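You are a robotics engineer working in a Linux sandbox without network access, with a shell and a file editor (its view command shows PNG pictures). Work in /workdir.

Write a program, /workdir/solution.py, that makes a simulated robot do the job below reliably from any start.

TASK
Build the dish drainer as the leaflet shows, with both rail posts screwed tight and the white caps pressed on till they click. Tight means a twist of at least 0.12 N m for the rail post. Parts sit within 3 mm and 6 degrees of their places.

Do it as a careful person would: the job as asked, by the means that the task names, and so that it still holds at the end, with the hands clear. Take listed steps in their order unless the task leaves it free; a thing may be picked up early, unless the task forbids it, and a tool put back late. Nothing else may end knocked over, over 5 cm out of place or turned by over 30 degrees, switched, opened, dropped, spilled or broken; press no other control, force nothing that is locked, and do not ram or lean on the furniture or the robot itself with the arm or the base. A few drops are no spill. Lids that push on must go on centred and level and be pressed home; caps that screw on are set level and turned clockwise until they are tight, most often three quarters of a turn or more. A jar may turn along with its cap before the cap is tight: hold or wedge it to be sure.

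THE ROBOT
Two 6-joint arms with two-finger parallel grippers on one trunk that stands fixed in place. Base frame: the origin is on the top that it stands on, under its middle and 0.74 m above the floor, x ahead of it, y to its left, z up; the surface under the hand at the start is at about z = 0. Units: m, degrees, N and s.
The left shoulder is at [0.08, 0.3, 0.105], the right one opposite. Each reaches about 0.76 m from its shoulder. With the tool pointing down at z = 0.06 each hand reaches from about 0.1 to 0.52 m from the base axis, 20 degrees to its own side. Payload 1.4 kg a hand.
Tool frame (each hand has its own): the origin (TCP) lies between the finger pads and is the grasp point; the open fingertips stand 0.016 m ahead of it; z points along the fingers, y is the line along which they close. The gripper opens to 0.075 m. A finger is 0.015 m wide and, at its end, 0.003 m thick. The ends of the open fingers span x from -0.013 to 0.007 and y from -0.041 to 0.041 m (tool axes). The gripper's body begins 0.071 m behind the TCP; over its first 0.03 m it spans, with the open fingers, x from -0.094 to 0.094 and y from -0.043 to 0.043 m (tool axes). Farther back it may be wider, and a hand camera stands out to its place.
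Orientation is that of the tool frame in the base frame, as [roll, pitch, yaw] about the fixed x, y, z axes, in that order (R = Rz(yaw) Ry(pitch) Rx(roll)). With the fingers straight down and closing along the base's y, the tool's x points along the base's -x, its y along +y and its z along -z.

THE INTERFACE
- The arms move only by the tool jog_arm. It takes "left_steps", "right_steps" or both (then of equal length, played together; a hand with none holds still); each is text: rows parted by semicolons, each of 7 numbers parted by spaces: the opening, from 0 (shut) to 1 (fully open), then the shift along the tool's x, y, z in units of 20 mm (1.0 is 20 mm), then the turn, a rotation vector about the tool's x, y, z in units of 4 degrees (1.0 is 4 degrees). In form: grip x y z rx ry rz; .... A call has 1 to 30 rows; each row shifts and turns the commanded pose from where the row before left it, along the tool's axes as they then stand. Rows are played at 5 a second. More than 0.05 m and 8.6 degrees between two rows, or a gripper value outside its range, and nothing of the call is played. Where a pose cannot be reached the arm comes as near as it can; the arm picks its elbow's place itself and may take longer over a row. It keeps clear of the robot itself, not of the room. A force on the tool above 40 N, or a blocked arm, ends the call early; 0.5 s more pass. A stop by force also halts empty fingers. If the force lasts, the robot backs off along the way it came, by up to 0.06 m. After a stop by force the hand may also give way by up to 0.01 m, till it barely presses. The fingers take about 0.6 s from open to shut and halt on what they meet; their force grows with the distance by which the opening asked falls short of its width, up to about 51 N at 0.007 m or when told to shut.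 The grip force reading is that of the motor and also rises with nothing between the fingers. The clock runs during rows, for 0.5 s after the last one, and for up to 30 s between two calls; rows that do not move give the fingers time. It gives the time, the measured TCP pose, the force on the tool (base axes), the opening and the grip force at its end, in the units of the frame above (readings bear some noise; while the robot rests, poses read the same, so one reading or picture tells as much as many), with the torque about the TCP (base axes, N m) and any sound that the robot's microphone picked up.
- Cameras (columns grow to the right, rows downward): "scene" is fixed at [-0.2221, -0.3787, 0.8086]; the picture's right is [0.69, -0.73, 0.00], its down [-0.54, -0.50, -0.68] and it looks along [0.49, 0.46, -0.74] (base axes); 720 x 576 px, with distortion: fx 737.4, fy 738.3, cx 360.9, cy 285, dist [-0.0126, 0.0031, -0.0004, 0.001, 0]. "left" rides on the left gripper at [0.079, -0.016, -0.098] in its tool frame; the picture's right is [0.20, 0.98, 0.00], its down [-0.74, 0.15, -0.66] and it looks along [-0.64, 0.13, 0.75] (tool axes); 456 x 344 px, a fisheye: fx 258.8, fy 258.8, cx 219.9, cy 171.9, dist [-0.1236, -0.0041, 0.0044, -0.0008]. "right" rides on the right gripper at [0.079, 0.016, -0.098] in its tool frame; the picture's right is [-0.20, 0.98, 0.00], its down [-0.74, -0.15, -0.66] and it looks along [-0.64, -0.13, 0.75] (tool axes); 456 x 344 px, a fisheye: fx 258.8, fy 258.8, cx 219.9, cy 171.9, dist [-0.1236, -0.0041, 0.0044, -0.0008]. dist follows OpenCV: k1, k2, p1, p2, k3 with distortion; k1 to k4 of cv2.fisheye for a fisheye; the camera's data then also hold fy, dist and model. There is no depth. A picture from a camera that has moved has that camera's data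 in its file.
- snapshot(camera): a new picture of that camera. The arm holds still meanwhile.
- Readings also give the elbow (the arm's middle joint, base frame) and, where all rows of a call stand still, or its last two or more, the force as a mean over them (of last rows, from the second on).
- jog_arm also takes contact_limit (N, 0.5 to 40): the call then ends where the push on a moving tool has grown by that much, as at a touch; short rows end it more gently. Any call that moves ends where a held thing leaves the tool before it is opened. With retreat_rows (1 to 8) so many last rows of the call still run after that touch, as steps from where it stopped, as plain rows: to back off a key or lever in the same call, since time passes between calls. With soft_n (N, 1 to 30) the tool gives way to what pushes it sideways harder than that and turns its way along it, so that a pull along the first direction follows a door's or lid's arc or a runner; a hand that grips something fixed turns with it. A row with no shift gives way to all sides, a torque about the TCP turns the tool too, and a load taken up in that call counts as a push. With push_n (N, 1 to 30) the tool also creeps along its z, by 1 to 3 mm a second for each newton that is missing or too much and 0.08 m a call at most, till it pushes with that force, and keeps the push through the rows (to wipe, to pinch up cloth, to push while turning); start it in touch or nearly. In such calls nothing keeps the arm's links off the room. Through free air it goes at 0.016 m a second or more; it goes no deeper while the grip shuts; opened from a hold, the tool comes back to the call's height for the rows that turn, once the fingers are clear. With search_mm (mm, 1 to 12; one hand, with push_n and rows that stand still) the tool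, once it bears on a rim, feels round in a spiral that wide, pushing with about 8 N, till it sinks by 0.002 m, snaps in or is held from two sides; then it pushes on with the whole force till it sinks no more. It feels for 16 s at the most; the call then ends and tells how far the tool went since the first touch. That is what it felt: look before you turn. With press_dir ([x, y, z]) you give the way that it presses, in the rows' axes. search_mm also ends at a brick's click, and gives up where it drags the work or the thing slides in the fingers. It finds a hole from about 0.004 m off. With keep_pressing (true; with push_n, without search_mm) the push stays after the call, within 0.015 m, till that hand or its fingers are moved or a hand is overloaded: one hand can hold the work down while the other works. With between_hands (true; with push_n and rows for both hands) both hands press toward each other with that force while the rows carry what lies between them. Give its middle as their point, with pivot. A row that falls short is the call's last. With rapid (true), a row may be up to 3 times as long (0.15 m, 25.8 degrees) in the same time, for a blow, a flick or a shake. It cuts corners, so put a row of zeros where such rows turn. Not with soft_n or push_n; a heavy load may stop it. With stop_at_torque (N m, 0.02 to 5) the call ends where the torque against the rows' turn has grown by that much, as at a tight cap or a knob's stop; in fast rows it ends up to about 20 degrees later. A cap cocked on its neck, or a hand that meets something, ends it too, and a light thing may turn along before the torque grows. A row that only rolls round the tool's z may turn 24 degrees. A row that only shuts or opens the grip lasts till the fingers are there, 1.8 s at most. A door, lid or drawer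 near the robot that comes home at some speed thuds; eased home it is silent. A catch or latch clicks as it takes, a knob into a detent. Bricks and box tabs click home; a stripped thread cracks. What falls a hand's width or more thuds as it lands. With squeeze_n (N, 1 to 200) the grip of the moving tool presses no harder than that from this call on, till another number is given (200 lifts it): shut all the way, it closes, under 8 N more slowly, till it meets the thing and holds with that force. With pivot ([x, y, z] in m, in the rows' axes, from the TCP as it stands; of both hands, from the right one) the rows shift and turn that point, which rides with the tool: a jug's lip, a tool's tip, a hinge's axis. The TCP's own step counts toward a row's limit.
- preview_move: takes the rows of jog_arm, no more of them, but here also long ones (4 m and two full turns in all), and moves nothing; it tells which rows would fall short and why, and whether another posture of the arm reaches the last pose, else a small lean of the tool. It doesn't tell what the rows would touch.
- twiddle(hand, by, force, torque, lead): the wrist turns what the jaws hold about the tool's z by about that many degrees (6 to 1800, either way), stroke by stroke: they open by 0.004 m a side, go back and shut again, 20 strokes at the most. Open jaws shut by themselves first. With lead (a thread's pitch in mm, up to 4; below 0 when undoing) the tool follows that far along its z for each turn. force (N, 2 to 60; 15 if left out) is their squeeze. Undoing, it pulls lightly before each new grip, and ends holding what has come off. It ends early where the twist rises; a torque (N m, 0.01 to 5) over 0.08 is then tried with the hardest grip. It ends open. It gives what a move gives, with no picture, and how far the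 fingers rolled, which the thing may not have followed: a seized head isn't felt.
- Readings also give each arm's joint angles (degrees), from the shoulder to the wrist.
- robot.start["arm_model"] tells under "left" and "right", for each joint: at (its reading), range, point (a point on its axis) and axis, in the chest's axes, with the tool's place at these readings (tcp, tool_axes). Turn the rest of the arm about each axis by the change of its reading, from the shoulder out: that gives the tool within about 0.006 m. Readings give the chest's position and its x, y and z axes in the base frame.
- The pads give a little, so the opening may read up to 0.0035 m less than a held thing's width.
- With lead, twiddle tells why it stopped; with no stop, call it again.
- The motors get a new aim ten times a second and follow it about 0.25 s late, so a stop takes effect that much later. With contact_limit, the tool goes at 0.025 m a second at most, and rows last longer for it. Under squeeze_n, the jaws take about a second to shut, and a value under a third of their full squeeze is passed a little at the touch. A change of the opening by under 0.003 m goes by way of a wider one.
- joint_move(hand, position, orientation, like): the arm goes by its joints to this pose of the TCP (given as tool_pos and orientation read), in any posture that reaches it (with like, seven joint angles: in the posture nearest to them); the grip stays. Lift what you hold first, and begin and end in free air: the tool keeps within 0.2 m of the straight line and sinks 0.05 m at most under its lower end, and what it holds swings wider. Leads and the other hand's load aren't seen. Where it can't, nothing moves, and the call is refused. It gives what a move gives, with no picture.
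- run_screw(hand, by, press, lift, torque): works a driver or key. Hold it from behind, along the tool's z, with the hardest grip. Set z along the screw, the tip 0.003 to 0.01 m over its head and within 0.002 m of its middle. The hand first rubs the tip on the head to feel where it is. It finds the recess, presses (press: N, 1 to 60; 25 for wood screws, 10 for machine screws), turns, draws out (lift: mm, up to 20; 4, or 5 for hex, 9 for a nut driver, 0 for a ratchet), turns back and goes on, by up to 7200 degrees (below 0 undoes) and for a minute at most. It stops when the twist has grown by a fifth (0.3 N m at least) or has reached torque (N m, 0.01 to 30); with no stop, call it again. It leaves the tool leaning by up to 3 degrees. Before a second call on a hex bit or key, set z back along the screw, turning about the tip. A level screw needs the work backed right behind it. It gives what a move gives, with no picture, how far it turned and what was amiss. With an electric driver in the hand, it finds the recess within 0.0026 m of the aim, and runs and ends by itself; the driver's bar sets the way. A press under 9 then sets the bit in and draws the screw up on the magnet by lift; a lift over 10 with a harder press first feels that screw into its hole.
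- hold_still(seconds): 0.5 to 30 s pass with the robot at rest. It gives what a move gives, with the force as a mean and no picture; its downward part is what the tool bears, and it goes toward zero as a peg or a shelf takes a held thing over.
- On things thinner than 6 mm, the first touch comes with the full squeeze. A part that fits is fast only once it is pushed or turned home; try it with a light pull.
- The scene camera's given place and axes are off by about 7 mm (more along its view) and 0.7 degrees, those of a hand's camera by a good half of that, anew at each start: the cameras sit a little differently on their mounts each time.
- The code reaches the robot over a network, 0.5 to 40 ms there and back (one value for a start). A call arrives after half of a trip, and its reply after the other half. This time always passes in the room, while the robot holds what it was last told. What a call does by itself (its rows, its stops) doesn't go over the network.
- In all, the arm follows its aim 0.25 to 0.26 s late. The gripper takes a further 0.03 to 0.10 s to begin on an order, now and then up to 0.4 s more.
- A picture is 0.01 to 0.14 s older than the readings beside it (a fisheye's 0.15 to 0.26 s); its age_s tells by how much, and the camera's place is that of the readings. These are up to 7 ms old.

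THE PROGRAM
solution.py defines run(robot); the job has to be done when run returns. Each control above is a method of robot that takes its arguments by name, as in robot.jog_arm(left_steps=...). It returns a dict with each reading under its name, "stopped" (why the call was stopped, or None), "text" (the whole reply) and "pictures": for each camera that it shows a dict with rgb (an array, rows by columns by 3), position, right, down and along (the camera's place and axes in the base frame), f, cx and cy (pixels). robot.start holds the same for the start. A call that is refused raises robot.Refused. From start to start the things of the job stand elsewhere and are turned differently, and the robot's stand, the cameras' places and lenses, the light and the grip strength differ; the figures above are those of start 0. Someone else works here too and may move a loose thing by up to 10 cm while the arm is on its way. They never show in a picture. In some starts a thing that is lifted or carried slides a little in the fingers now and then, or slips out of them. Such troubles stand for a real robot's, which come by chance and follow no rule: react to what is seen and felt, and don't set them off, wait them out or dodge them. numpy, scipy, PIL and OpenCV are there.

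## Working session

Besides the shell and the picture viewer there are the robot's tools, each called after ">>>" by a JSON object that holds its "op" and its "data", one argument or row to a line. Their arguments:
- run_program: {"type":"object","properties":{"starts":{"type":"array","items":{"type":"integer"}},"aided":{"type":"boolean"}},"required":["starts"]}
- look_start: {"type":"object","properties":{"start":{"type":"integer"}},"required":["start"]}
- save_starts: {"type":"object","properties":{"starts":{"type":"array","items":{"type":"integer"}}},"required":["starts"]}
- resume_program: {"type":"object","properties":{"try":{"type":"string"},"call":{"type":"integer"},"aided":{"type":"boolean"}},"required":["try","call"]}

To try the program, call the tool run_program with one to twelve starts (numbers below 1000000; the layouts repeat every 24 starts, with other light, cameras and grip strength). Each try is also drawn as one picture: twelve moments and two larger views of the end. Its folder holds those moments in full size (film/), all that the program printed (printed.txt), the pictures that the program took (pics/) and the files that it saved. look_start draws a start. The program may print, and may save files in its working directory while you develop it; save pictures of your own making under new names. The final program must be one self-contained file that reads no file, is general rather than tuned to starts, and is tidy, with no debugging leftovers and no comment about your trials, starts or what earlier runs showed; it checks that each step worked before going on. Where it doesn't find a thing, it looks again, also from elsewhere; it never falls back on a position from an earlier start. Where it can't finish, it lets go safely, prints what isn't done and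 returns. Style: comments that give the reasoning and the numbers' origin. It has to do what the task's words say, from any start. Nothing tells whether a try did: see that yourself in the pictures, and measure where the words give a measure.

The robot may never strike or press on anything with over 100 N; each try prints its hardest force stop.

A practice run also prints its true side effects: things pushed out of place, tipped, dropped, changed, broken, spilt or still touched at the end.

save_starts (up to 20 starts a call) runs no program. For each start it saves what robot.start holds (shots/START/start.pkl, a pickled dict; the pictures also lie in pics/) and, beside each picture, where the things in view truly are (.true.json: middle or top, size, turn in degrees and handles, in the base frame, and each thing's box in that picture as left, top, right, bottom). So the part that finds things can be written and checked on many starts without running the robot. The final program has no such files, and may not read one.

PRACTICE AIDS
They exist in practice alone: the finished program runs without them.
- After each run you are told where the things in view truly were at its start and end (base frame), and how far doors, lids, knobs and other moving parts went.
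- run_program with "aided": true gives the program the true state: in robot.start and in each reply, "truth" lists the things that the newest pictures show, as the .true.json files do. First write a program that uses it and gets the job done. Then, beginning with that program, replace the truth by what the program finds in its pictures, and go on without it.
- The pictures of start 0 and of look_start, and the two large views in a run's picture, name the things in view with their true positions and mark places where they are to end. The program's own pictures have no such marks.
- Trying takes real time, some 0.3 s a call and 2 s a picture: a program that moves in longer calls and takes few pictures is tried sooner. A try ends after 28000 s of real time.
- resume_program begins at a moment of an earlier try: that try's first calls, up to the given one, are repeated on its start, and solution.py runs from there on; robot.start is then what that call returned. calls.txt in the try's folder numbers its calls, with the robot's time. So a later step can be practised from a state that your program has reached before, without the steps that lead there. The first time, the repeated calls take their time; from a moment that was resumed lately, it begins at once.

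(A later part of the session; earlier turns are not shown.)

```bash
cd /workdir && cat src/80_plan.py
```

```text
# ---------------------------------------------------------------- choosing grasps

PAD = np.array([-1, 0, 8]) * MM                                 # the middle of the pads' ends, in tool axes
FINGERTIPS = np.array([(7, 0, 16), (-5, 0, 16), (-56, 0, -43)]) * MM
PLAY = 19 * MM          # how much wider than a part the jaws open; the cup leaves no more
NARROW_PLAY = 10 * MM   # the same where there is no room for that
HOVER = 14 * MM         # how high the fingers, or a part's lower end, wait while the camera looks
# Where a part may be gripped (x and z in mm).
GRIPS = {POST: [(0, z) for z in (97, 82, 67, 52)], CUP: [(0, 86), (0, 74)], CAP: [(0, 10)],
         PLATE_PEG: [(0, z) for z in (80, 66, 52)], GLASS_PEG: [(0, z) for z in (119, 102, 85, 68)],
         RAIL: [(x, 10) for x in range(-100, 101, 25)]}
# The lean with which a part is offered to its hole, and the axis of that lean.
LEANS = {POST: (1, 12 * DEG), PLATE_PEG: (1, 12 * DEG), GLASS_PEG: (1, 12 * DEG), CAP: (1, 12 * DEG),
         CUP: (1, 6 * DEG), RAIL: (0, 10 * DEG)}
STROKE_STEP = 7.5 * DEG
GOOD, RELAY_COST = 5.0, 1.0     # a cost that needs no bettering, and the cost of setting a part down on the way


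def grasps(kind):
    """Tool poses in the part's frame, and their costs.

    A hand that points down presses best. The pads let a part turn at about 0.25 N m, so a short lever is safest.
    """
    rank, pitch = grid(np.arange(len(GRIPS[kind])), np.arange(-86, 95 + 45 * (kind is CAP), 8) * DEG).T
    x, z = np.array(GRIPS[kind])[rank.astype(int)].T * MM
    lever = np.abs(x) + z - z.min()
    return tool_pose(np.stack([x, 0 * x, z], -1), 0, pitch) @ pose(-PAD), 25 * lever + 2 * (pitch - 15 * DEG) ** 2


def twins(kind, place):
    """All the poses in which a part looks the same."""
    turns = spin(2, np.arange(0, 360, 12 if kind.round else 180) * DEG)
    if kind in (PLATE_PEG, GLASS_PEG) and place[2, 2] < 0.8:
        turns = np.r_[turns, shift(z=kind.high) @ spin(1, np.pi) @ turns]
    return place @ turns


def clear_above(part, tools):
    """How far these tool poses have to rise for the fingers to hover over a part, and not to put a low one in the shade."""
    return max(part.skin[:, 2].max() + HOVER, 55 * MM * (part.kind is CAP)) - apply(tools, FINGERTIPS)[..., 2].min(-1)


def leaning(kind, share):
    """A lean about the middle of the part's lower end."""
    axis, angle = LEANS[kind]
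    return shift(z=kind.low) @ spin(axis, share * angle) @ shift(z=-kind.low)


def drag_of(kind, leant):
    """The level direction in which a leaning part is dragged: toward its lean, or against it if it has the hole."""
    return unit(leant[..., :3, 2] * [1, 1, 0]) * (-1 if kind in (CAP, RAIL) else 1)


# One pick and place: the part's pose to grasp it by, the tool's pose in that frame, and the jaws' opening.
Carry = namedtuple("Carry", "part arm place hold opening site")


class Planner:
    """Finds an arm and a grasp that suit both where a part is and where it goes."""

    def __init__(self, world):
        self.world, self.shunned = world, []

    def shun(self, arm, q):
        """Makes a stance that has failed, and those like it, dearer."""
        self.shunned.append((arm, q))

    def strain(self, arm, tools, opening, ignore=(), margin=MM):
        """A cost for each tool pose that grows as room and joint travel run out; infinite where they have."""
        q = arm.joints_for(tools)
        # A nearly straight elbow needs many degrees for each further millimetre of reach.
        room = np.minimum(arm.room(q), 0.4 * (q[:, 2] - arm.limits[2, 0] - 8 * DEG))
        cost = np.full(len(tools), np.inf)
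        able = room > 2.5 * DEG
        if able.any():
            gaps = self.world.gaps(arm, q[able], opening, ignore)
            gaps[:, :-2 * len(FINGER_BALLS)] -= 6 * MM     # only the fingers' place is known to a millimetre or two
            least = gaps.min(1)
            cost[able] = (np.where(least > margin, 10 * np.exp(-least / (3 * MM)), np.inf) + 0.03 * np.exp(-gaps / 0.01).sum(1)
                          + 4 * np.exp(-room[able] / (4 * DEG)) + 0.8 * q[able, 4] ** 2 + 0.1 * q[able, 5] ** 2
                          + sum(3 * np.exp(-(sweep(q[able], bad) / 0.04) ** 2) for who, bad in self.shunned if who is arm))
        return cost

    def stances(self, arm, part, site, holds, play=PLAY):
        """For each grasp the best way to take the part (site is the part) or to set it down at a site.

        Gives the costs, the part's poses, and the sides (1 or -1) toward which it has room to lean.
        """
        kind, places = part.kind, twins(part.kind, site.pose)
        # In a tight spot a finger may brush a neighbour aside, and the hand may come at a slant;
        # the jaws then roll a low part square to themselves.
        margin, slant = (-3 * MM, 0.45) if play < PLAY else (MM, 0.2)
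        if play < PLAY and kind in (RAIL, CAP):
            rolls = pose(kind.middle) @ spin(0, np.array([0, -16, 16]) * DEG) @ pose(-kind.middle)
            places = (places[:, None] @ rolls).reshape(-1, 4, 4)
        hold, turn = grid(np.arange(len(holds)), np.arange(len(places))).T
        tools, width = places[turn] @ holds[hold], kind.width
        low = np.maximum(site.skin[:, 2].min() + 8 * MM - apply(tools, FINGERTIPS)[..., 2].min(1), 0)
        cost = np.where((np.abs(tools[:, 2, 1]) < slant) & (tools[:, 2, 2] < 0) & (low < 16 * MM)
                        & (arm.room(arm.solve(tools)) > -5 * DEG), 0, np.inf)
        ignore, side = [] if site is part else [part], np.ones(len(tools))

        def strain(poses, opening, ignore):
            costs, live = cost.copy(), np.isfinite(cost)
            if live.any():
                costs[live] = np.maximum(cost[live], self.strain(arm, poses[live], opening, ignore, margin))
            return costs

        top = clear_above(site, tools)
        for rise in (top, low, (low + top) / 2):
            cost = strain(shift(z=rise) @ tools, width + play, ignore)
        cost = strain(shift(z=low) @ tools, width, [part])
        if site is not part and site.final and kind is POST:
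            cost = strain(shift(z=5 * MM) @ places[turn] @ spin(2, -FIRST_TURN) @ holds[hold], width + play, ignore)
        if site is not part and site.depth:
            others, both = [t for t in self.world.around(arm, ignore) if t.kind is not BASE and t is not site.parent], []
            for way in (1, -1):
                leant = shift(z=site.depth + HOVER / 2) @ places @ leaning(kind, way)
                free = self.world.distances(apply(leant, kind.skin()), others, FAR).min(1) > 3 * MM
                # A part follows the soft wrist well when it is drawn toward it, and badly when it is pushed ahead of it.
                wrist = unit((leant[turn] @ holds[hold] @ inverse(arm.reach) - leant[turn])[:, :3, 3])
                pushed = 5 * np.maximum(-(wrist * drag_of(kind, leant[turn])).sum(1), 0)
                both.append(np.where(free[turn], strain(leant[turn] @ holds[hold], width, ignore) + pushed, np.inf))
            cost, side = np.min(both, 0), 1 - 2 * np.argmin(both, 0)
        # The camera should see the part from just above the place, and its lower end when it is in the hand.
        spot = apply(site.pose, kind.middle)
        rays = (shift(z=top) @ tools @ arm.mount)[:, :3, 3] - spot
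        cost = cost + 1.5 * (self.world.depths(spot, unit(rays), self.world.around(arm, [part]), 4 * MM) < norm(rays))
        cost = cost + 15 * tools[:, 2, 1] ** 2
        if site is not part and site.depth:
            ends = unit(apply(inverse(holds @ arm.mount), kind.low * EZ))
            cost = cost + 4 * ramp(np.arccos(ends[hold, 2]), 28 * DEG, 40 * DEG)
            # The aim for a push swings the camera back by up to 4 cm, which the robot refuses near the arm's column.
            camera = (tools @ arm.mount)[:, :3, 3] - arm.foot
            cost = cost + 6 * ramp(norm(camera[:, :2]), 0.16, 0.125) * (camera[:, 2] < 0.18)
        best = cost.reshape(len(holds), -1).argmin(1) + np.arange(len(holds)) * len(places)
        return cost[best], places[turn[best]], side[best]

    def swing(self, post):
        """The arm and the tool poses, in the post's frame, of the longest clockwise stroke that has room."""
        holds, best = grasps(POST)[0], (0, None, None)
        holds = holds[:len(holds) // len(GRIPS[POST])]
        turns = spin(2, -np.arange(0, 2 * np.pi, STROKE_STEP))
        for arm in self.world.arms:
            for hold in holds:
                tools = post.pose @ turns @ hold
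                strain = np.max([self.strain(arm, shift(z=rise) @ tools, POST.width + PLAY, [post])
                                 for rise in (0, clear_above(post, tools))], 0)
                for first in np.flatnonzero(strain < 4):
                    stroke = np.roll(np.arange(len(turns)), -first)[:25]
                    stroke = stroke[np.cumprod(strain[stroke] < 4) > 0]
                    # The more the hand points down, the more it turns by its wrist alone, and the less it shoves.
                    worth = len(stroke) * (1 - 0.5 * abs(hold[0, 2])) - strain[stroke].mean()
                    if worth > best[0] and len(stroke) > 4:
                        best = worth, arm, turns[stroke] @ hold
        if not best[1]:
            raise Setback("there is no room to turn the post")
        return best[1:]

    def relays(self, part):
        """Places where a part can be left to be taken anew: free holes that it stands in, or free spots of the table."""
        world, kind = self.world, part.kind
        places = [Site(kind, base.pose @ pose(HOLES[k]), base, -POST.low)
                  for base in world.of(BASE) for k in (*FRONT_ROW, *BACK_ROW) if kind is POST]
        places.sort(key=lambda site: norm(site.middle[:2]))
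        places += [site for holder in world.of(*SLOTS) for site in sites(holder) if site.kind is kind]
        spots = world.random.uniform([0.12, -0.22, -np.pi], [0.32, 0.28, np.pi], (300, 3))
        # A cup or a cap that has fallen over is righted by quarter turns, and may first have to be laid another way round.
        rests = [rest for rest in kind.rests() if -0.5 < rest[2, 2] - part.pose[2, 2] < 1.5 or kind in RODS]
        places += [Site(kind, flat_pose(*spot) @ rests[k % len(rests)]) for k, spot in enumerate(spots)]

        def free(site):
            others = [thing for thing in world.things if thing not in (part, world.table, site.parent)]
            return world.distances(site.skin, others, FAR).min() > 15 * MM and norm(site.middle - part.middle) > 0.01

        return islice(filter(free, places), 60)

    def choose(self, parts, goal):
        """The cheapest carry that brings one of the parts to the goal, or to a place from which it can get there."""
        kind, arms, offers, starts = goal.kind, self.world.arms, [], {}
        holds, liking = grasps(kind)
        held = parts[0].parent in arms
        if held:
            holds, liking = np.r_[[inverse(parts[0].local)], holds], np.r_[0, liking]
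        ends = {arm: liking + self.stances(arm, parts[0], goal, holds)[0] for arm in arms}

        def offer(start, site, onward):
            (part, arm, play), (costs, places) = start, starts[start]
            k = (costs + onward).argmin()
            offers.append(((costs + onward)[k], Carry(part, arm, places[k], holds[k], kind.width + play, site)))

        def best():
            return min(offers, key=lambda each: each[0])

        for play, part in product((PLAY, NARROW_PLAY), parts):
            for arm in arms:
                if held:
                    costs, places = np.where((np.arange(len(holds)) == 0) & (arm.held is part), 0, np.inf), [None] * len(holds)
                else:
                    costs, places, _ = self.stances(arm, part, part, holds, play)
                starts[part, arm, play] = costs + 1.5 * (play < PLAY), places
                offer((part, arm, play), goal, ends[arm])
            if best()[0] < GOOD:
                break
        part = min(starts, key=lambda start: (starts[start][0] + liking).min())[0]
        able = [start for start in starts if start[0] is part and np.isfinite(starts[start][0]).any()]
        if best()[0] > GOOD and able:
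            for count, site in enumerate(self.relays(part)):
                there = {arm: self.stances(arm, part, site, holds)[0] for arm in arms}
                rest = RELAY_COST * (1 if site.depth else 3) + min((there[arm] + ends[arm]).min() for arm in arms)
                for start in able:
                    offer(start, site, liking + there[start[1]] + rest)
                if best()[0] < GOOD + RELAY_COST + 0.5 * count:
                    break
        self.cost = best()[0]  # trace
        if np.isinf(best()[0]):
            trace('no plan', [round(float(s[0].min()), 1) for s in starts.values()], [round(float(e.min()), 1) for e in ends.values()])
            raise Setback(f"no grasp brings the {kind.name} to its place")
        return best()[1]

    def plan(self, parts, goal):
        """The cheapest carry whose grasp the robot itself allows."""
        for _ in range(30):
            carry = self.choose(parts, goal)
            if carry.arm.held:
                return carry
            self.world.park(self.world.other(carry.arm))
            q = carry.arm.joints_for(carry.place @ carry.hold)
            if carry.arm.allows(q, carry.opening + 6 * MM):
                return carry
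            trace('  refused', carry.arm.side, q / DEG)
            self.shun(carry.arm, q)
        raise Setback(f"the {goal.kind.name} lies too close to the robot")
```

```bash
cd /workdir && cat src/85_fit.py src/90_job.py
```

```text
# ---------------------------------------------------------------- fitting parts

# A leaning end catches in its hole from 0 to 10 mm short of it, and up to 2 mm beside it.
# Where it lands, try by try (mm along and across the drag):
LANDINGS = [(-5, 0), (-8, 0), (-6, 1.5), (-6, -1.5), (-2, 0), (-11, 0)]
PAD_TORQUE = 0.125          # N m; half of what turns a part between the pads
PEG_SWAY = 7.0              # mm; how far the top of a glass peg gives way in its loose hole
PUSHES = (6.0, 15.0, 22.0)  # N; most parts sink under the first, and a cap clicks at about 12 N
MAX_BEND = 10 * DEG         # the farthest that a push may take a joint's aim from the joint
SCREW_SQUEEZE = 42.0        # N; the pads slip round a post at about 0.3 N m then, which is tight and spares the thread
TIGHT = 0.14                # N m beyond the wrist's own friction; the task asks for 0.12
SEATED = 2.2 * MM           # the task allows 3 mm, and the pictures tell a height to within 1 mm


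def squared(local):
    """The nearest pose, in tool axes, at which a part lies centred and flat between the pads."""
    across = local[:3, :3] @ unit(local[1, :3] * [1, 1, 0])
    local = pose(PAD) @ nudge(np.r_[0, 0, 0, np.cross(across, EY)]) @ pose(-PAD) @ local
    return shift(y=-local[1, 3]) @ local


class Fitter:
    """The hand work: taking a part, easing it into its place, and making it fast."""

    def __init__(self, world, eyes, survey, planner):
        self.world, self.eyes, self.survey, self.planner = world, eyes, survey, planner

    def take(self, carry):
        """Grips a part; tells False, before touching it, if it has to be planned for anew."""
        part, arm, kind = carry.part, carry.arm, carry.part.kind
        planned = carry.place @ carry.hold
        grasp = inverse(part.pose) @ planned
        self.world.go(arm, arm.joints_for(shift(z=clear_above(part, planned)) @ planned), carry.opening)
        if not self.survey.sight(part, [self.eyes.look(arm)]) > STILL_THERE:
            self.survey.doubt(part)
        tool = part.pose @ grasp
        if norm((tool - planned)[:3, 3]) > 9 * MM:
            return False
        spare = apply(tool, FINGERTIPS)[:, 2].min() - part.skin[:, 2].min()
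        # A low part leaves no room for an error in height, so the fingertips go on till they touch what it lies on.
        rises = np.r_[np.arange(clear_above(part, tool), 14 * MM, -7 * MM), np.array([11, 8, 6, 5]) * MM]
        arm.settle(arm.joints_for(shift(z=rises + max(-spare, 0)) @ tool), PAD)
        arm.move(arm.joints_for(shift(z=np.linspace(4 * MM + max(-spare, 0), -(spare + 2 * MM) * (spare < 8 * MM), 4)) @ tool))
        trace('  at', apply(inverse(arm.pose), tool[:3, 3]) * 1000, 'tips', (apply(arm.pose, FINGERTIPS)[:, 2].min() - part.skin[:, 2].min()) * 1000, arm.force)
        arm.grip(0.0, squeeze_n=200)
        trace('  gripped', arm.width * 1000, arm.reply[arm.side + '_gripper_force'])
        if not arm.grips(kind):
            self.survey.doubted.append(part)
            self.survey.missed.append(part.middle)
            raise Setback(f"the {kind.name} is not between the fingers")
        # The jaws centre the part and square it to their pads.
        local = inverse(arm.pose) @ tool
        local = pose(local[:3, 3] * [1, 0, 1]) @ spin(1, turn_of(local)[1]) @ inverse(carry.hold)
        part.put(arm.pose @ local, arm)
        arm.held = part
        return True

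    def see_held(self, arm, view):
        """Finds how far the part has slid or turned between the pads; the farther, the clearer the picture must be.

        The camera sits to one side of the jaws, so the knowledge that they centre the part also tells its distance.
        """
        part, kind, tool = arm.held, arm.held.kind, arm.pose
        expected, trials = tool @ squared(part.local), []
        along = expected[:3, 2 if kind.round else 0]
        frame = pose(apply(tool, PAD), np.c_[along, np.cross(tool[:3, 1], along), tool[:3, 1]])

        def moved(x):
            return frame @ nudge(x) @ inverse(frame)

        # Shifts along the part, sideways on the pads and toward one pad, then turns about these.
        spread = np.array([1.3 * MM, 1.2 * MM, 0.2 * MM, 0.1 * DEG, 0.2 * DEG, 1.2 * DEG])
        if kind is CAP:
            spread[[0, 1, 2, 5]] = MM, 2 * MM, 0.12 * MM, 0.3 * DEG    # it was gripped with the fingertips on the table, and has no lever
        slides = grid(np.linspace(-1, 1, 41) * min(kind.half.max() / 2, 25 * MM), np.arange(-8, 9, 2) * MM, [0])
        for turn in [0] if kind is CAP else np.arange(-36, 37, 1.5) * DEG:
            shifts = apply(spin(2, turn), slides)
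            rarity = np.log1p((slides / spread[:3]) ** 2).sum(1) + np.log1p((turn / spread[5]) ** 2)
            outline = kind.outline(moved([0, 0, 0, 0, 0, turn]) @ expected, view.eye)
            scores = contrast(view, outline, shifts @ frame[:3, :3].T, None) - (1.5 if kind is CAP else 0.8) * rarity
            trials.append((scores.max(), np.r_[shifts[scores.argmax()], 0, 0, turn]))
        start = max(trials, key=lambda trial: trial[0])[1]
        outline = placed(inverse(moved(start)), kind.outline(moved(start) @ expected, view.eye))
        x, _, hits = fit_edges(view, lambda x: placed(moved(x), outline), np.hypot(spread, start), None, (2, 1.5), start)
        trace('  held', hits.sum() / (len(hits) + 3), (apply(moved(x) @ expected, part.kind.low * EZ) - apply(expected, part.kind.low * EZ)) @ frame[:3, :3] * 1000, x[3:] / DEG)
        part.put(moved(x) @ expected if hits.sum() > 0.4 * len(hits) + 2 else expected, arm)

    def approach(self, arm, site, way):
        """Brings the held part over its place, and looks at both. way(place, side) gives the part's pose there."""
        part = arm.held
        (cost,), (place,), (side,) = self.planner.stances(arm, part, site, inverse(part.local)[None])
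        if np.isinf(cost):
            raise Setback(f"the {part.kind.name} cannot be placed as it is held")
        turn = inverse(site.pose) @ place
        self.world.go(arm, arm.joints_for(way(place, side) @ inverse(part.local)))
        view = self.eyes.look(arm)
        if site.parent and self.survey.sight(site.parent, [view]) < STILL_THERE:
            self.survey.doubt(site.parent)
        # The dark holes behind the part's end look much like that end, so their rims are blanked out.
        for hole in sites(site.parent) if site.parent else []:
            if hole.kind not in (CAP, RAIL):
                rim = circle(hole.kind.solids[-1].half[0] + 0.4 * MM, 24, hole.kind.low + hole.depth)
                cv2.polylines(view.open, [np.round(view.project(apply(hole.pose, rim))).astype(np.int32)], True, 0, 2)
        self.see_held(arm, view)
        return site.pose @ turn, side

    def set_down(self, arm, site):
        """Lowers the held part onto the table till it rests there."""
        place = self.approach(arm, site, lambda place, _: shift(z=HOVER) @ place)[0]
        rises = np.array([11, 8, 5, 2, 0, -2, -3]) * MM
        arm.move(arm.joints_for(shift(z=rises) @ place @ inverse(arm.held.local)))

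    def offer(self, arm, site, landing):
        """Starts the held part in its place; tells whether it went in.

        Holes have no lead-in and the arm is good to a millimetre or two only. So the part lands leaning, short of
        its place, is dragged till its low edge catches, and is stood up there with a little wiggle.
        """
        part, kind = arm.held, arm.held.kind

        def axes(place, side):
            """Along the drag, across it, and up."""
            toward = drag_of(kind, place @ leaning(kind, side))
            return np.array([toward, np.cross(EZ, toward), EZ])

        def poses(place, side, rows):
            """Rows give the lower end's way along the drag and height over the rim in mm, and the share of the lean."""
            return np.array([pose([way, landing[1], height + site.depth / MM] @ axes(place, side) * MM)
                             @ place @ leaning(kind, side * share) for way, height, share in rows])

        stance = self.approach(arm, site, lambda *stance: poses(*stance, [(landing[0], HOVER / MM, 1)])[0])
        self.eyes.calibration.loosen(1.5 * MM)
        frame, end = axes(*stance), apply(part.local, kind.low * EZ)

        def path(rows):
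            return arm.joints_for(poses(*stance, rows) @ inverse(part.local))

        def move(rows, forces=np.zeros(3), still=0):
            """Gives where the lower end has got to, in mm."""
            arm.move(path(rows), forces=forces @ frame, point=end, still=still)
            gap = frame @ (apply(arm.pose, end) - apply(site.pose, (kind.low + site.depth) * EZ)) / MM
            trace('    end', gap, frame[:2] @ part.pose[:3, 2] / DEG, frame @ arm.force)
            return gap

        give, sway = frame @ arm.give(end) @ frame.T, PEG_SWAY * (kind is CAP)
        trace('  offer side', stance[1], landing, 'give', give[2] * 1000, np.diag(give)[:2] * 1000, 'lever', norm(end - PAD) * 1000, 'K', np.linalg.inv(give)[2] / 1000)
        arm.settle(path([(landing[0], z, 1) for z in (11, 8, 6, 5)]), end)
        landed = move([(landing[0], z, 1) for z in (3, 1, -0.5, -2)])
        ways = np.linspace(min(landed[0], -2), 3 + sway, 5 + int((max(-landed[0], 0) + sway) / 2))[1:]
        # The holders are so light that they slide under a newton or so.
        pull = np.clip(PAD_TORQUE / norm(end - PAD), 1.3, 2.0) if site.parent.kind is BASE else 0.7
        drag = pull * np.minimum(0.5 + 0.25 * np.arange(len(ways)), 1)
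        # The wrist is soft, and the line from it to the end is stiff. That turns a push along the drag, or an aim
        # beyond where the end has caught, into a rise; the downward force has to outweigh both.
        lift = np.linalg.inv(give)[2, 0] * np.maximum(ways + 2 - sway, 0) * MM
        down = np.clip(np.maximum((drag * give[2, 0] + 3.5 * MM) / give[2, 2], 1.1 * pull + lift), 1.1 * pull, 6)
        steer = np.clip((landing[1] - landed[1]) / max(-landed[0], 3), -0.4, 0.4)
        across = steer * drag + 0.3 * (-1) ** np.arange(len(ways))
        dragged = move([(way, landed[2] - 1, 1) for way in ways], np.c_[drag, across, -down], 1)
        if dragged[0] > 9 + 1.5 * sway and dragged[2] > landed[2] - 2:
            return False
        depth, lean = landed[2] - np.arange(3, 10), np.maximum(np.linspace(0.8, -0.4, 7), 0)
        wiggle = np.c_[[0.8, 0.8, 0.8, 0.6, 0.4, 0, 0], [0.4, -0.4] * 3 + [0]] * pull
        stood = move(np.c_[(1 + sway) * (lean > 0.1), depth, lean], np.c_[wiggle, np.full(7, -max(down[-1], 2 * pull, 2.5))])
        # Even beside its hole, the end's middle comes down by the height of its low edge.
        sunk = max(landed[2], -0.5) - stood[2] - kind.half[1] * LEANS[kind][1] / MM
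        return sunk > 3.5 and (kind is CUP or norm(stood[:2]) < 14)

    def press(self, arm, site):
        """Pushes the started part home along its axis, so that the loose base is not shoved; tells whether it is in."""
        part, kind = arm.held, arm.held.kind
        point = apply(part.local, kind.low * EZ)
        start, rounds = apply(arm.pose, point), np.r_[circle(1, 3), -circle(1, 3), np.zeros((3, 3))]

        def height():
            return (part.pose - site.pose)[2, 3]

        for count, push in enumerate(PUSHES):
            # A cap takes its swaying peg back upright. The others go straight down from where their hole has led them.
            end = apply(arm.pose, point)
            home = np.r_[site.pose[:2, 3] if kind is CAP else end[:2], end[2] - max(height(), MM)]
            ends = end + np.outer([0.4, 0.7] + [1] * 7, home - end)
            # A little sideways force that goes round, and then some rocking, frees a part that has jammed askew.
            turns = Rotation.from_rotvec(np.cross(part.pose[:3, 2], EZ) + 2 * DEG * count * rounds).as_matrix()
            push = min(push, MAX_BEND / np.abs(arm.rates(arm.q, point)[2] / STIFFNESS).max())
            forces = np.outer(np.r_[np.linspace(4, push, 4), [push] * 4, push / 2], -EZ) + rounds
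            path = arm.joints_for(pose(ends, turns) @ pose(-end) @ arm.pose)
            arm.move(np.r_[path, path[-1:]], forces=np.r_[forces, [-2 * EZ]], point=point)
            trace('  pressed', push, (part.pose - site.pose)[:3, 3] * 1000, part.pose[:2, 2] / DEG, arm.force, self.clicked())
            if kind is not CAP and norm((apply(arm.pose, point) - start)[:2]) > 12 * MM + norm((start - site.pose[:3, 3])[:2]):
                return False
            if self.clicked() if kind is CAP else abs(height()) < 2.5 * MM:
                return True
            if height() < (-9 if kind is CAP else 0) * MM:
                break
        return abs(height()) < 7 * MM and kind is not CAP

    def clicked(self):
        """Whether a click has been heard since the last part was fitted."""
        return any(arm.clicked for arm in self.world.arms)

    def start_thread(self, arm, site):
        """Turns the post a little under a push, after which it stands by itself; tells whether it does.

        The stud sinks too little to be sure of it by the height. But light pushes from side to side move one that
        stands beside its hole by 9 mm or more, and one in its hole by half of that at most.
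        """
        post, turns = arm.held, spin(2, -np.arange(STROKE_STEP, FIRST_TURN + DEG, STROKE_STEP))
        place, stud = shift(z=THREAD) @ site.pose @ spin(2, yaw_of(inverse(site.pose) @ post.pose)), post.local[:3, 3]
        arm.move(arm.joints_for(place @ turns @ inverse(post.local)), forces=-PUSHES[0] * EZ, point=stud, still=1)
        trace('  started', (post.pose - site.pose)[:3, 3] * 1000, arm.force)
        rest, reached = np.tile(arm.q, (3, 1)), []
        for push in (1.3, -1.3, 0):
            arm.move(rest, forces=push * arm.pose[:3, 1] - 0.5 * EZ, point=stud)
            reached.append(apply(post.pose, POST.low * EZ))
        trace('  wiggled', (reached[0] - reached[1]) * 1000, (post.pose - site.pose)[:3, 3] * 1000)
        return norm(reached[0] - reached[1]) < 6.5 * MM and (post.pose - site.pose)[2, 3] < THREAD + 5 * MM

    def place(self, arm, site):
        """Puts the held part in a place and lets go of it. If it will not go in, it is put down to be taken anew."""
        part = arm.held
        fasten = self.start_thread if part.kind is POST and site.final else self.press
        if not site.depth:
            self.set_down(arm, site)
        elif not (site.has(part) and fasten(arm, site)):
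            if not any(self.offer(arm, site, landing) and fasten(arm, site) for landing in LANDINGS):
                self.planner.shun(arm, arm.q)
                if site.final:
                    self.put_down(arm)
                raise Setback(f"the {part.kind.name} does not go into its place")
        arm.grip(part.kind.width + PLAY)
        part.put(site.pose, site.parent)
        arm.held = None

    def put_down(self, arm):
        part, hold = arm.held, inverse(arm.held.local)[None]
        self.place(arm, min(self.planner.relays(part), key=lambda site: self.planner.stances(arm, part, site, hold)[0][0]))

    def screw(self, post):
        """Turns the started post clockwise, stroke by stroke, till it is down and two strokes running find it tight."""
        (arm, stroke), opening = self.planner.swing(post), POST.width + PLAY
        trace('  stroke', arm.side, len(stroke), np.arcsin(norm(stroke[0][:2, 2])) / DEG)
        self.world.go(arm, arm.joints_for(post.pose @ stroke[0]), opening)
        friction, tight = 0.08, 0
        # The thread takes about four turns.
        for count in range(int(2400 * DEG / ((len(stroke) - 1) * STROKE_STEP))):
            self.eyes.calibration.loosen(1.5 * MM)
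            view = self.eyes.look(arm)
            if self.survey.sight_base(view) < STILL_THERE:
                self.survey.doubt(post.parent)
            if tight >= (5 if self.height(post, [view]) > SEATED else 2):
                return
            path = arm.joints_for(post.pose @ stroke)
            arm.grip(0.0, squeeze_n=SCREW_SQUEEZE)
            if not arm.grips(POST):
                self.survey.doubted.append(post)
                raise Setback("the post is not between the fingers")
            arm.move(path[1:], forces=-(2.0 if count else 5.0) * EZ, point=inverse(stroke[0])[:3, 3])
            tight = tight + 1 if arm.twist > friction + TIGHT else 0
            trace('  turned', arm.twist, friction, arm.force, (arm.pose - post.pose @ stroke[-1])[:3, 3] * 1000, arm.reply.get('heard'))
            arm.grip(opening)
            arm.move(path[-2::-1], still=1)
            # The way back, with open jaws, shows the wrist's own friction.
            friction = (friction + max(-arm.twist, 0.06)) / 2
        raise Setback("the post does not get tight")

    def height(self, part, views):
        """How far the worst point of a part on the base is above its place; not a number if the pictures do not show it."""
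        frame = pose(part.pose[:3, 3], np.c_[EZ, EX, EY])
        spread = np.array([6 * MM, 0.3 * MM, 0.3 * MM, 0.3 * DEG, DEG, DEG])
        place, support = self.eyes.fit(part, views, (7 * MM, 0.1 * MM), spread, True, frame, 6 * MM)
        trace('  seated', support, (place - part.pose)[:3, 3] * 1000, place[:2, 2] / DEG)
        return (apply(place, part.kind.skin()) - part.skin)[:, 2].max() if support > 0.55 else np.nan

    def confirm(self, arm, part):
        """Checks that a part sits in its place: a cap by its click, the others by two pictures, or by more."""
        if part.kind is CAP:
            if not self.clicked():
                raise Setback("the cap has not clicked")
            return
        views = [self.eyes.look(arm)]
        self.world.rise(arm)
        for look in (lambda: [self.eyes.look(arm)], lambda: self.eyes.tour(part.skin[::5], 3)):
            views += look()
            self.survey.sight(part.parent, views[-3:])
            height = self.height(part, views)
            if -2 * SEATED < height < SEATED:
                return
        part.put(shift(z=np.nan_to_num(height)) @ part.pose, part.parent)
        self.survey.doubted.append(part)
        raise Setback(f"the {part.kind.name} is not seen to sit in its place")


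# ---------------------------------------------------------------- the job

TRIES = 12      # for each step; a regrasp, or a part that is found elsewhere, also takes one


class Job:
    def __init__(self, robot):
        self.robot, self.world = robot, World(robot)
        for arm in self.world.arms:
            arm.find_mount(robot.start["pictures"][arm.side])
        self.eyes = Eyes(self.world, robot.start["pictures"])
        self.survey, self.planner = Survey(self.world, self.eyes), Planner(self.world)
        self.fitter = Fitter(self.world, self.eyes, self.survey, self.planner)

    def persist(self, step, *arguments):
        """Repeats a step till it tells that it is done; after a setback, it goes on from how things are then."""
        self.planner.shunned, self.survey.vouched, self.survey.missed = [], [], []
        for _ in range(TRIES):
            try:
                self.regroup()
                if step(*arguments):
                    return True
            except (Setback, self.robot.Refused, np.linalg.LinAlgError) as setback:
                trace('SETBACK')
                print(f"Setback: {setback}.")
                for arm in self.world.arms:
                    self.planner.shun(arm, arm.q)
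        return False

    def regroup(self):
        """Frees the hands of what they are not meant to hold, and looks for what has slipped out or is in doubt."""
        for arm in self.world.arms:
            part = arm.held
            if part and not arm.grips(part.kind):
                print(f"The {part.kind.name} has slipped out of the {arm.side} hand.")
                arm.held = None
                part.put(part.pose)
                self.world.things.remove(part)
                self.survey.doubted.append(part)
            if not arm.held and not arm.opening:
                arm.grip(arm.width + PLAY)
        self.survey.resolve()

    def advance(self, goal):
        """Carries a part to the goal, or nearer to it; tells whether it is fitted."""
        world, fitter = self.world, self.fitter
        parts = [part for part in world.of(goal.kind) if not part.fitted]
        if not parts:
            self.survey.locate(Thing(goal.kind, goal.pose))
            return False
        # What is in a hand, or on the base but not fitted, comes first; else the parts near the robot do.
        parts.sort(key=lambda part: norm(part.middle[:2] - [0.15, 0.05]))
        parts = ([part for part in parts if part.parent in world.arms]
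                 or [part for part in parts if part.parent is goal.parent or world.distances(part.skin, [goal.parent], FAR).min() < 2 * MM]
                 or parts)
        part, arm = parts[0], None
        if not (goal.kind is POST and part.parent is goal.parent and goal.has(part)):
            carry = self.planner.plan(parts, goal)
            part, arm = carry.part, carry.arm
            trace(goal.kind.name, arm.side, 'pitch', np.arctan2(carry.hold[0, 2], -carry.hold[2, 2]) / DEG, 'cost', self.planner.cost, part.middle * 1000, 'to', carry.site.middle * 1000, 't', arm.reply['clock'])
            if not arm.held and not fitter.take(carry):
                return False
            fitter.place(arm, carry.site)
            if carry.site is not goal:
                return False
        if goal.kind is POST:
            fitter.screw(part)
        else:
            fitter.confirm(arm, part)
        part.fitted = True
        for arm in world.arms:
            arm.clicked = False
        return True

    def withdraw(self):
        """Puts down what is still in a hand, and takes the hands away."""
        for arm in sorted(self.world.arms, key=lambda arm: -sweep(arm.q, PARKED)):
            if arm.held:
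                self.fitter.put_down(arm)
            self.world.park(arm)
        return True

    def build(self):
        """Gives the names of the parts that are not fitted."""
        if not self.survey.base and not self.persist(self.survey.first_look):
            return ["all parts"]
        goals = sites(self.survey.base)
        for count, goal in enumerate(goals):
            if skip(self, goal): continue  # trace
            checkpoint(self)  # trace
            if count and (goal.kind is not goals[count - 1].kind or goal.kind in (POST, CAP)):
                self.persist(self.survey.review)
            if not self.persist(self.advance, goal):
                return [goal.kind.name for goal in goals[count:]]
        return []


def run(robot):
    job = Job(robot)
    missing = job.build()
    job.persist(job.withdraw)
    print(f"Not fitted: {', '.join(missing)}." if missing else "The dish drainer is built.")
```

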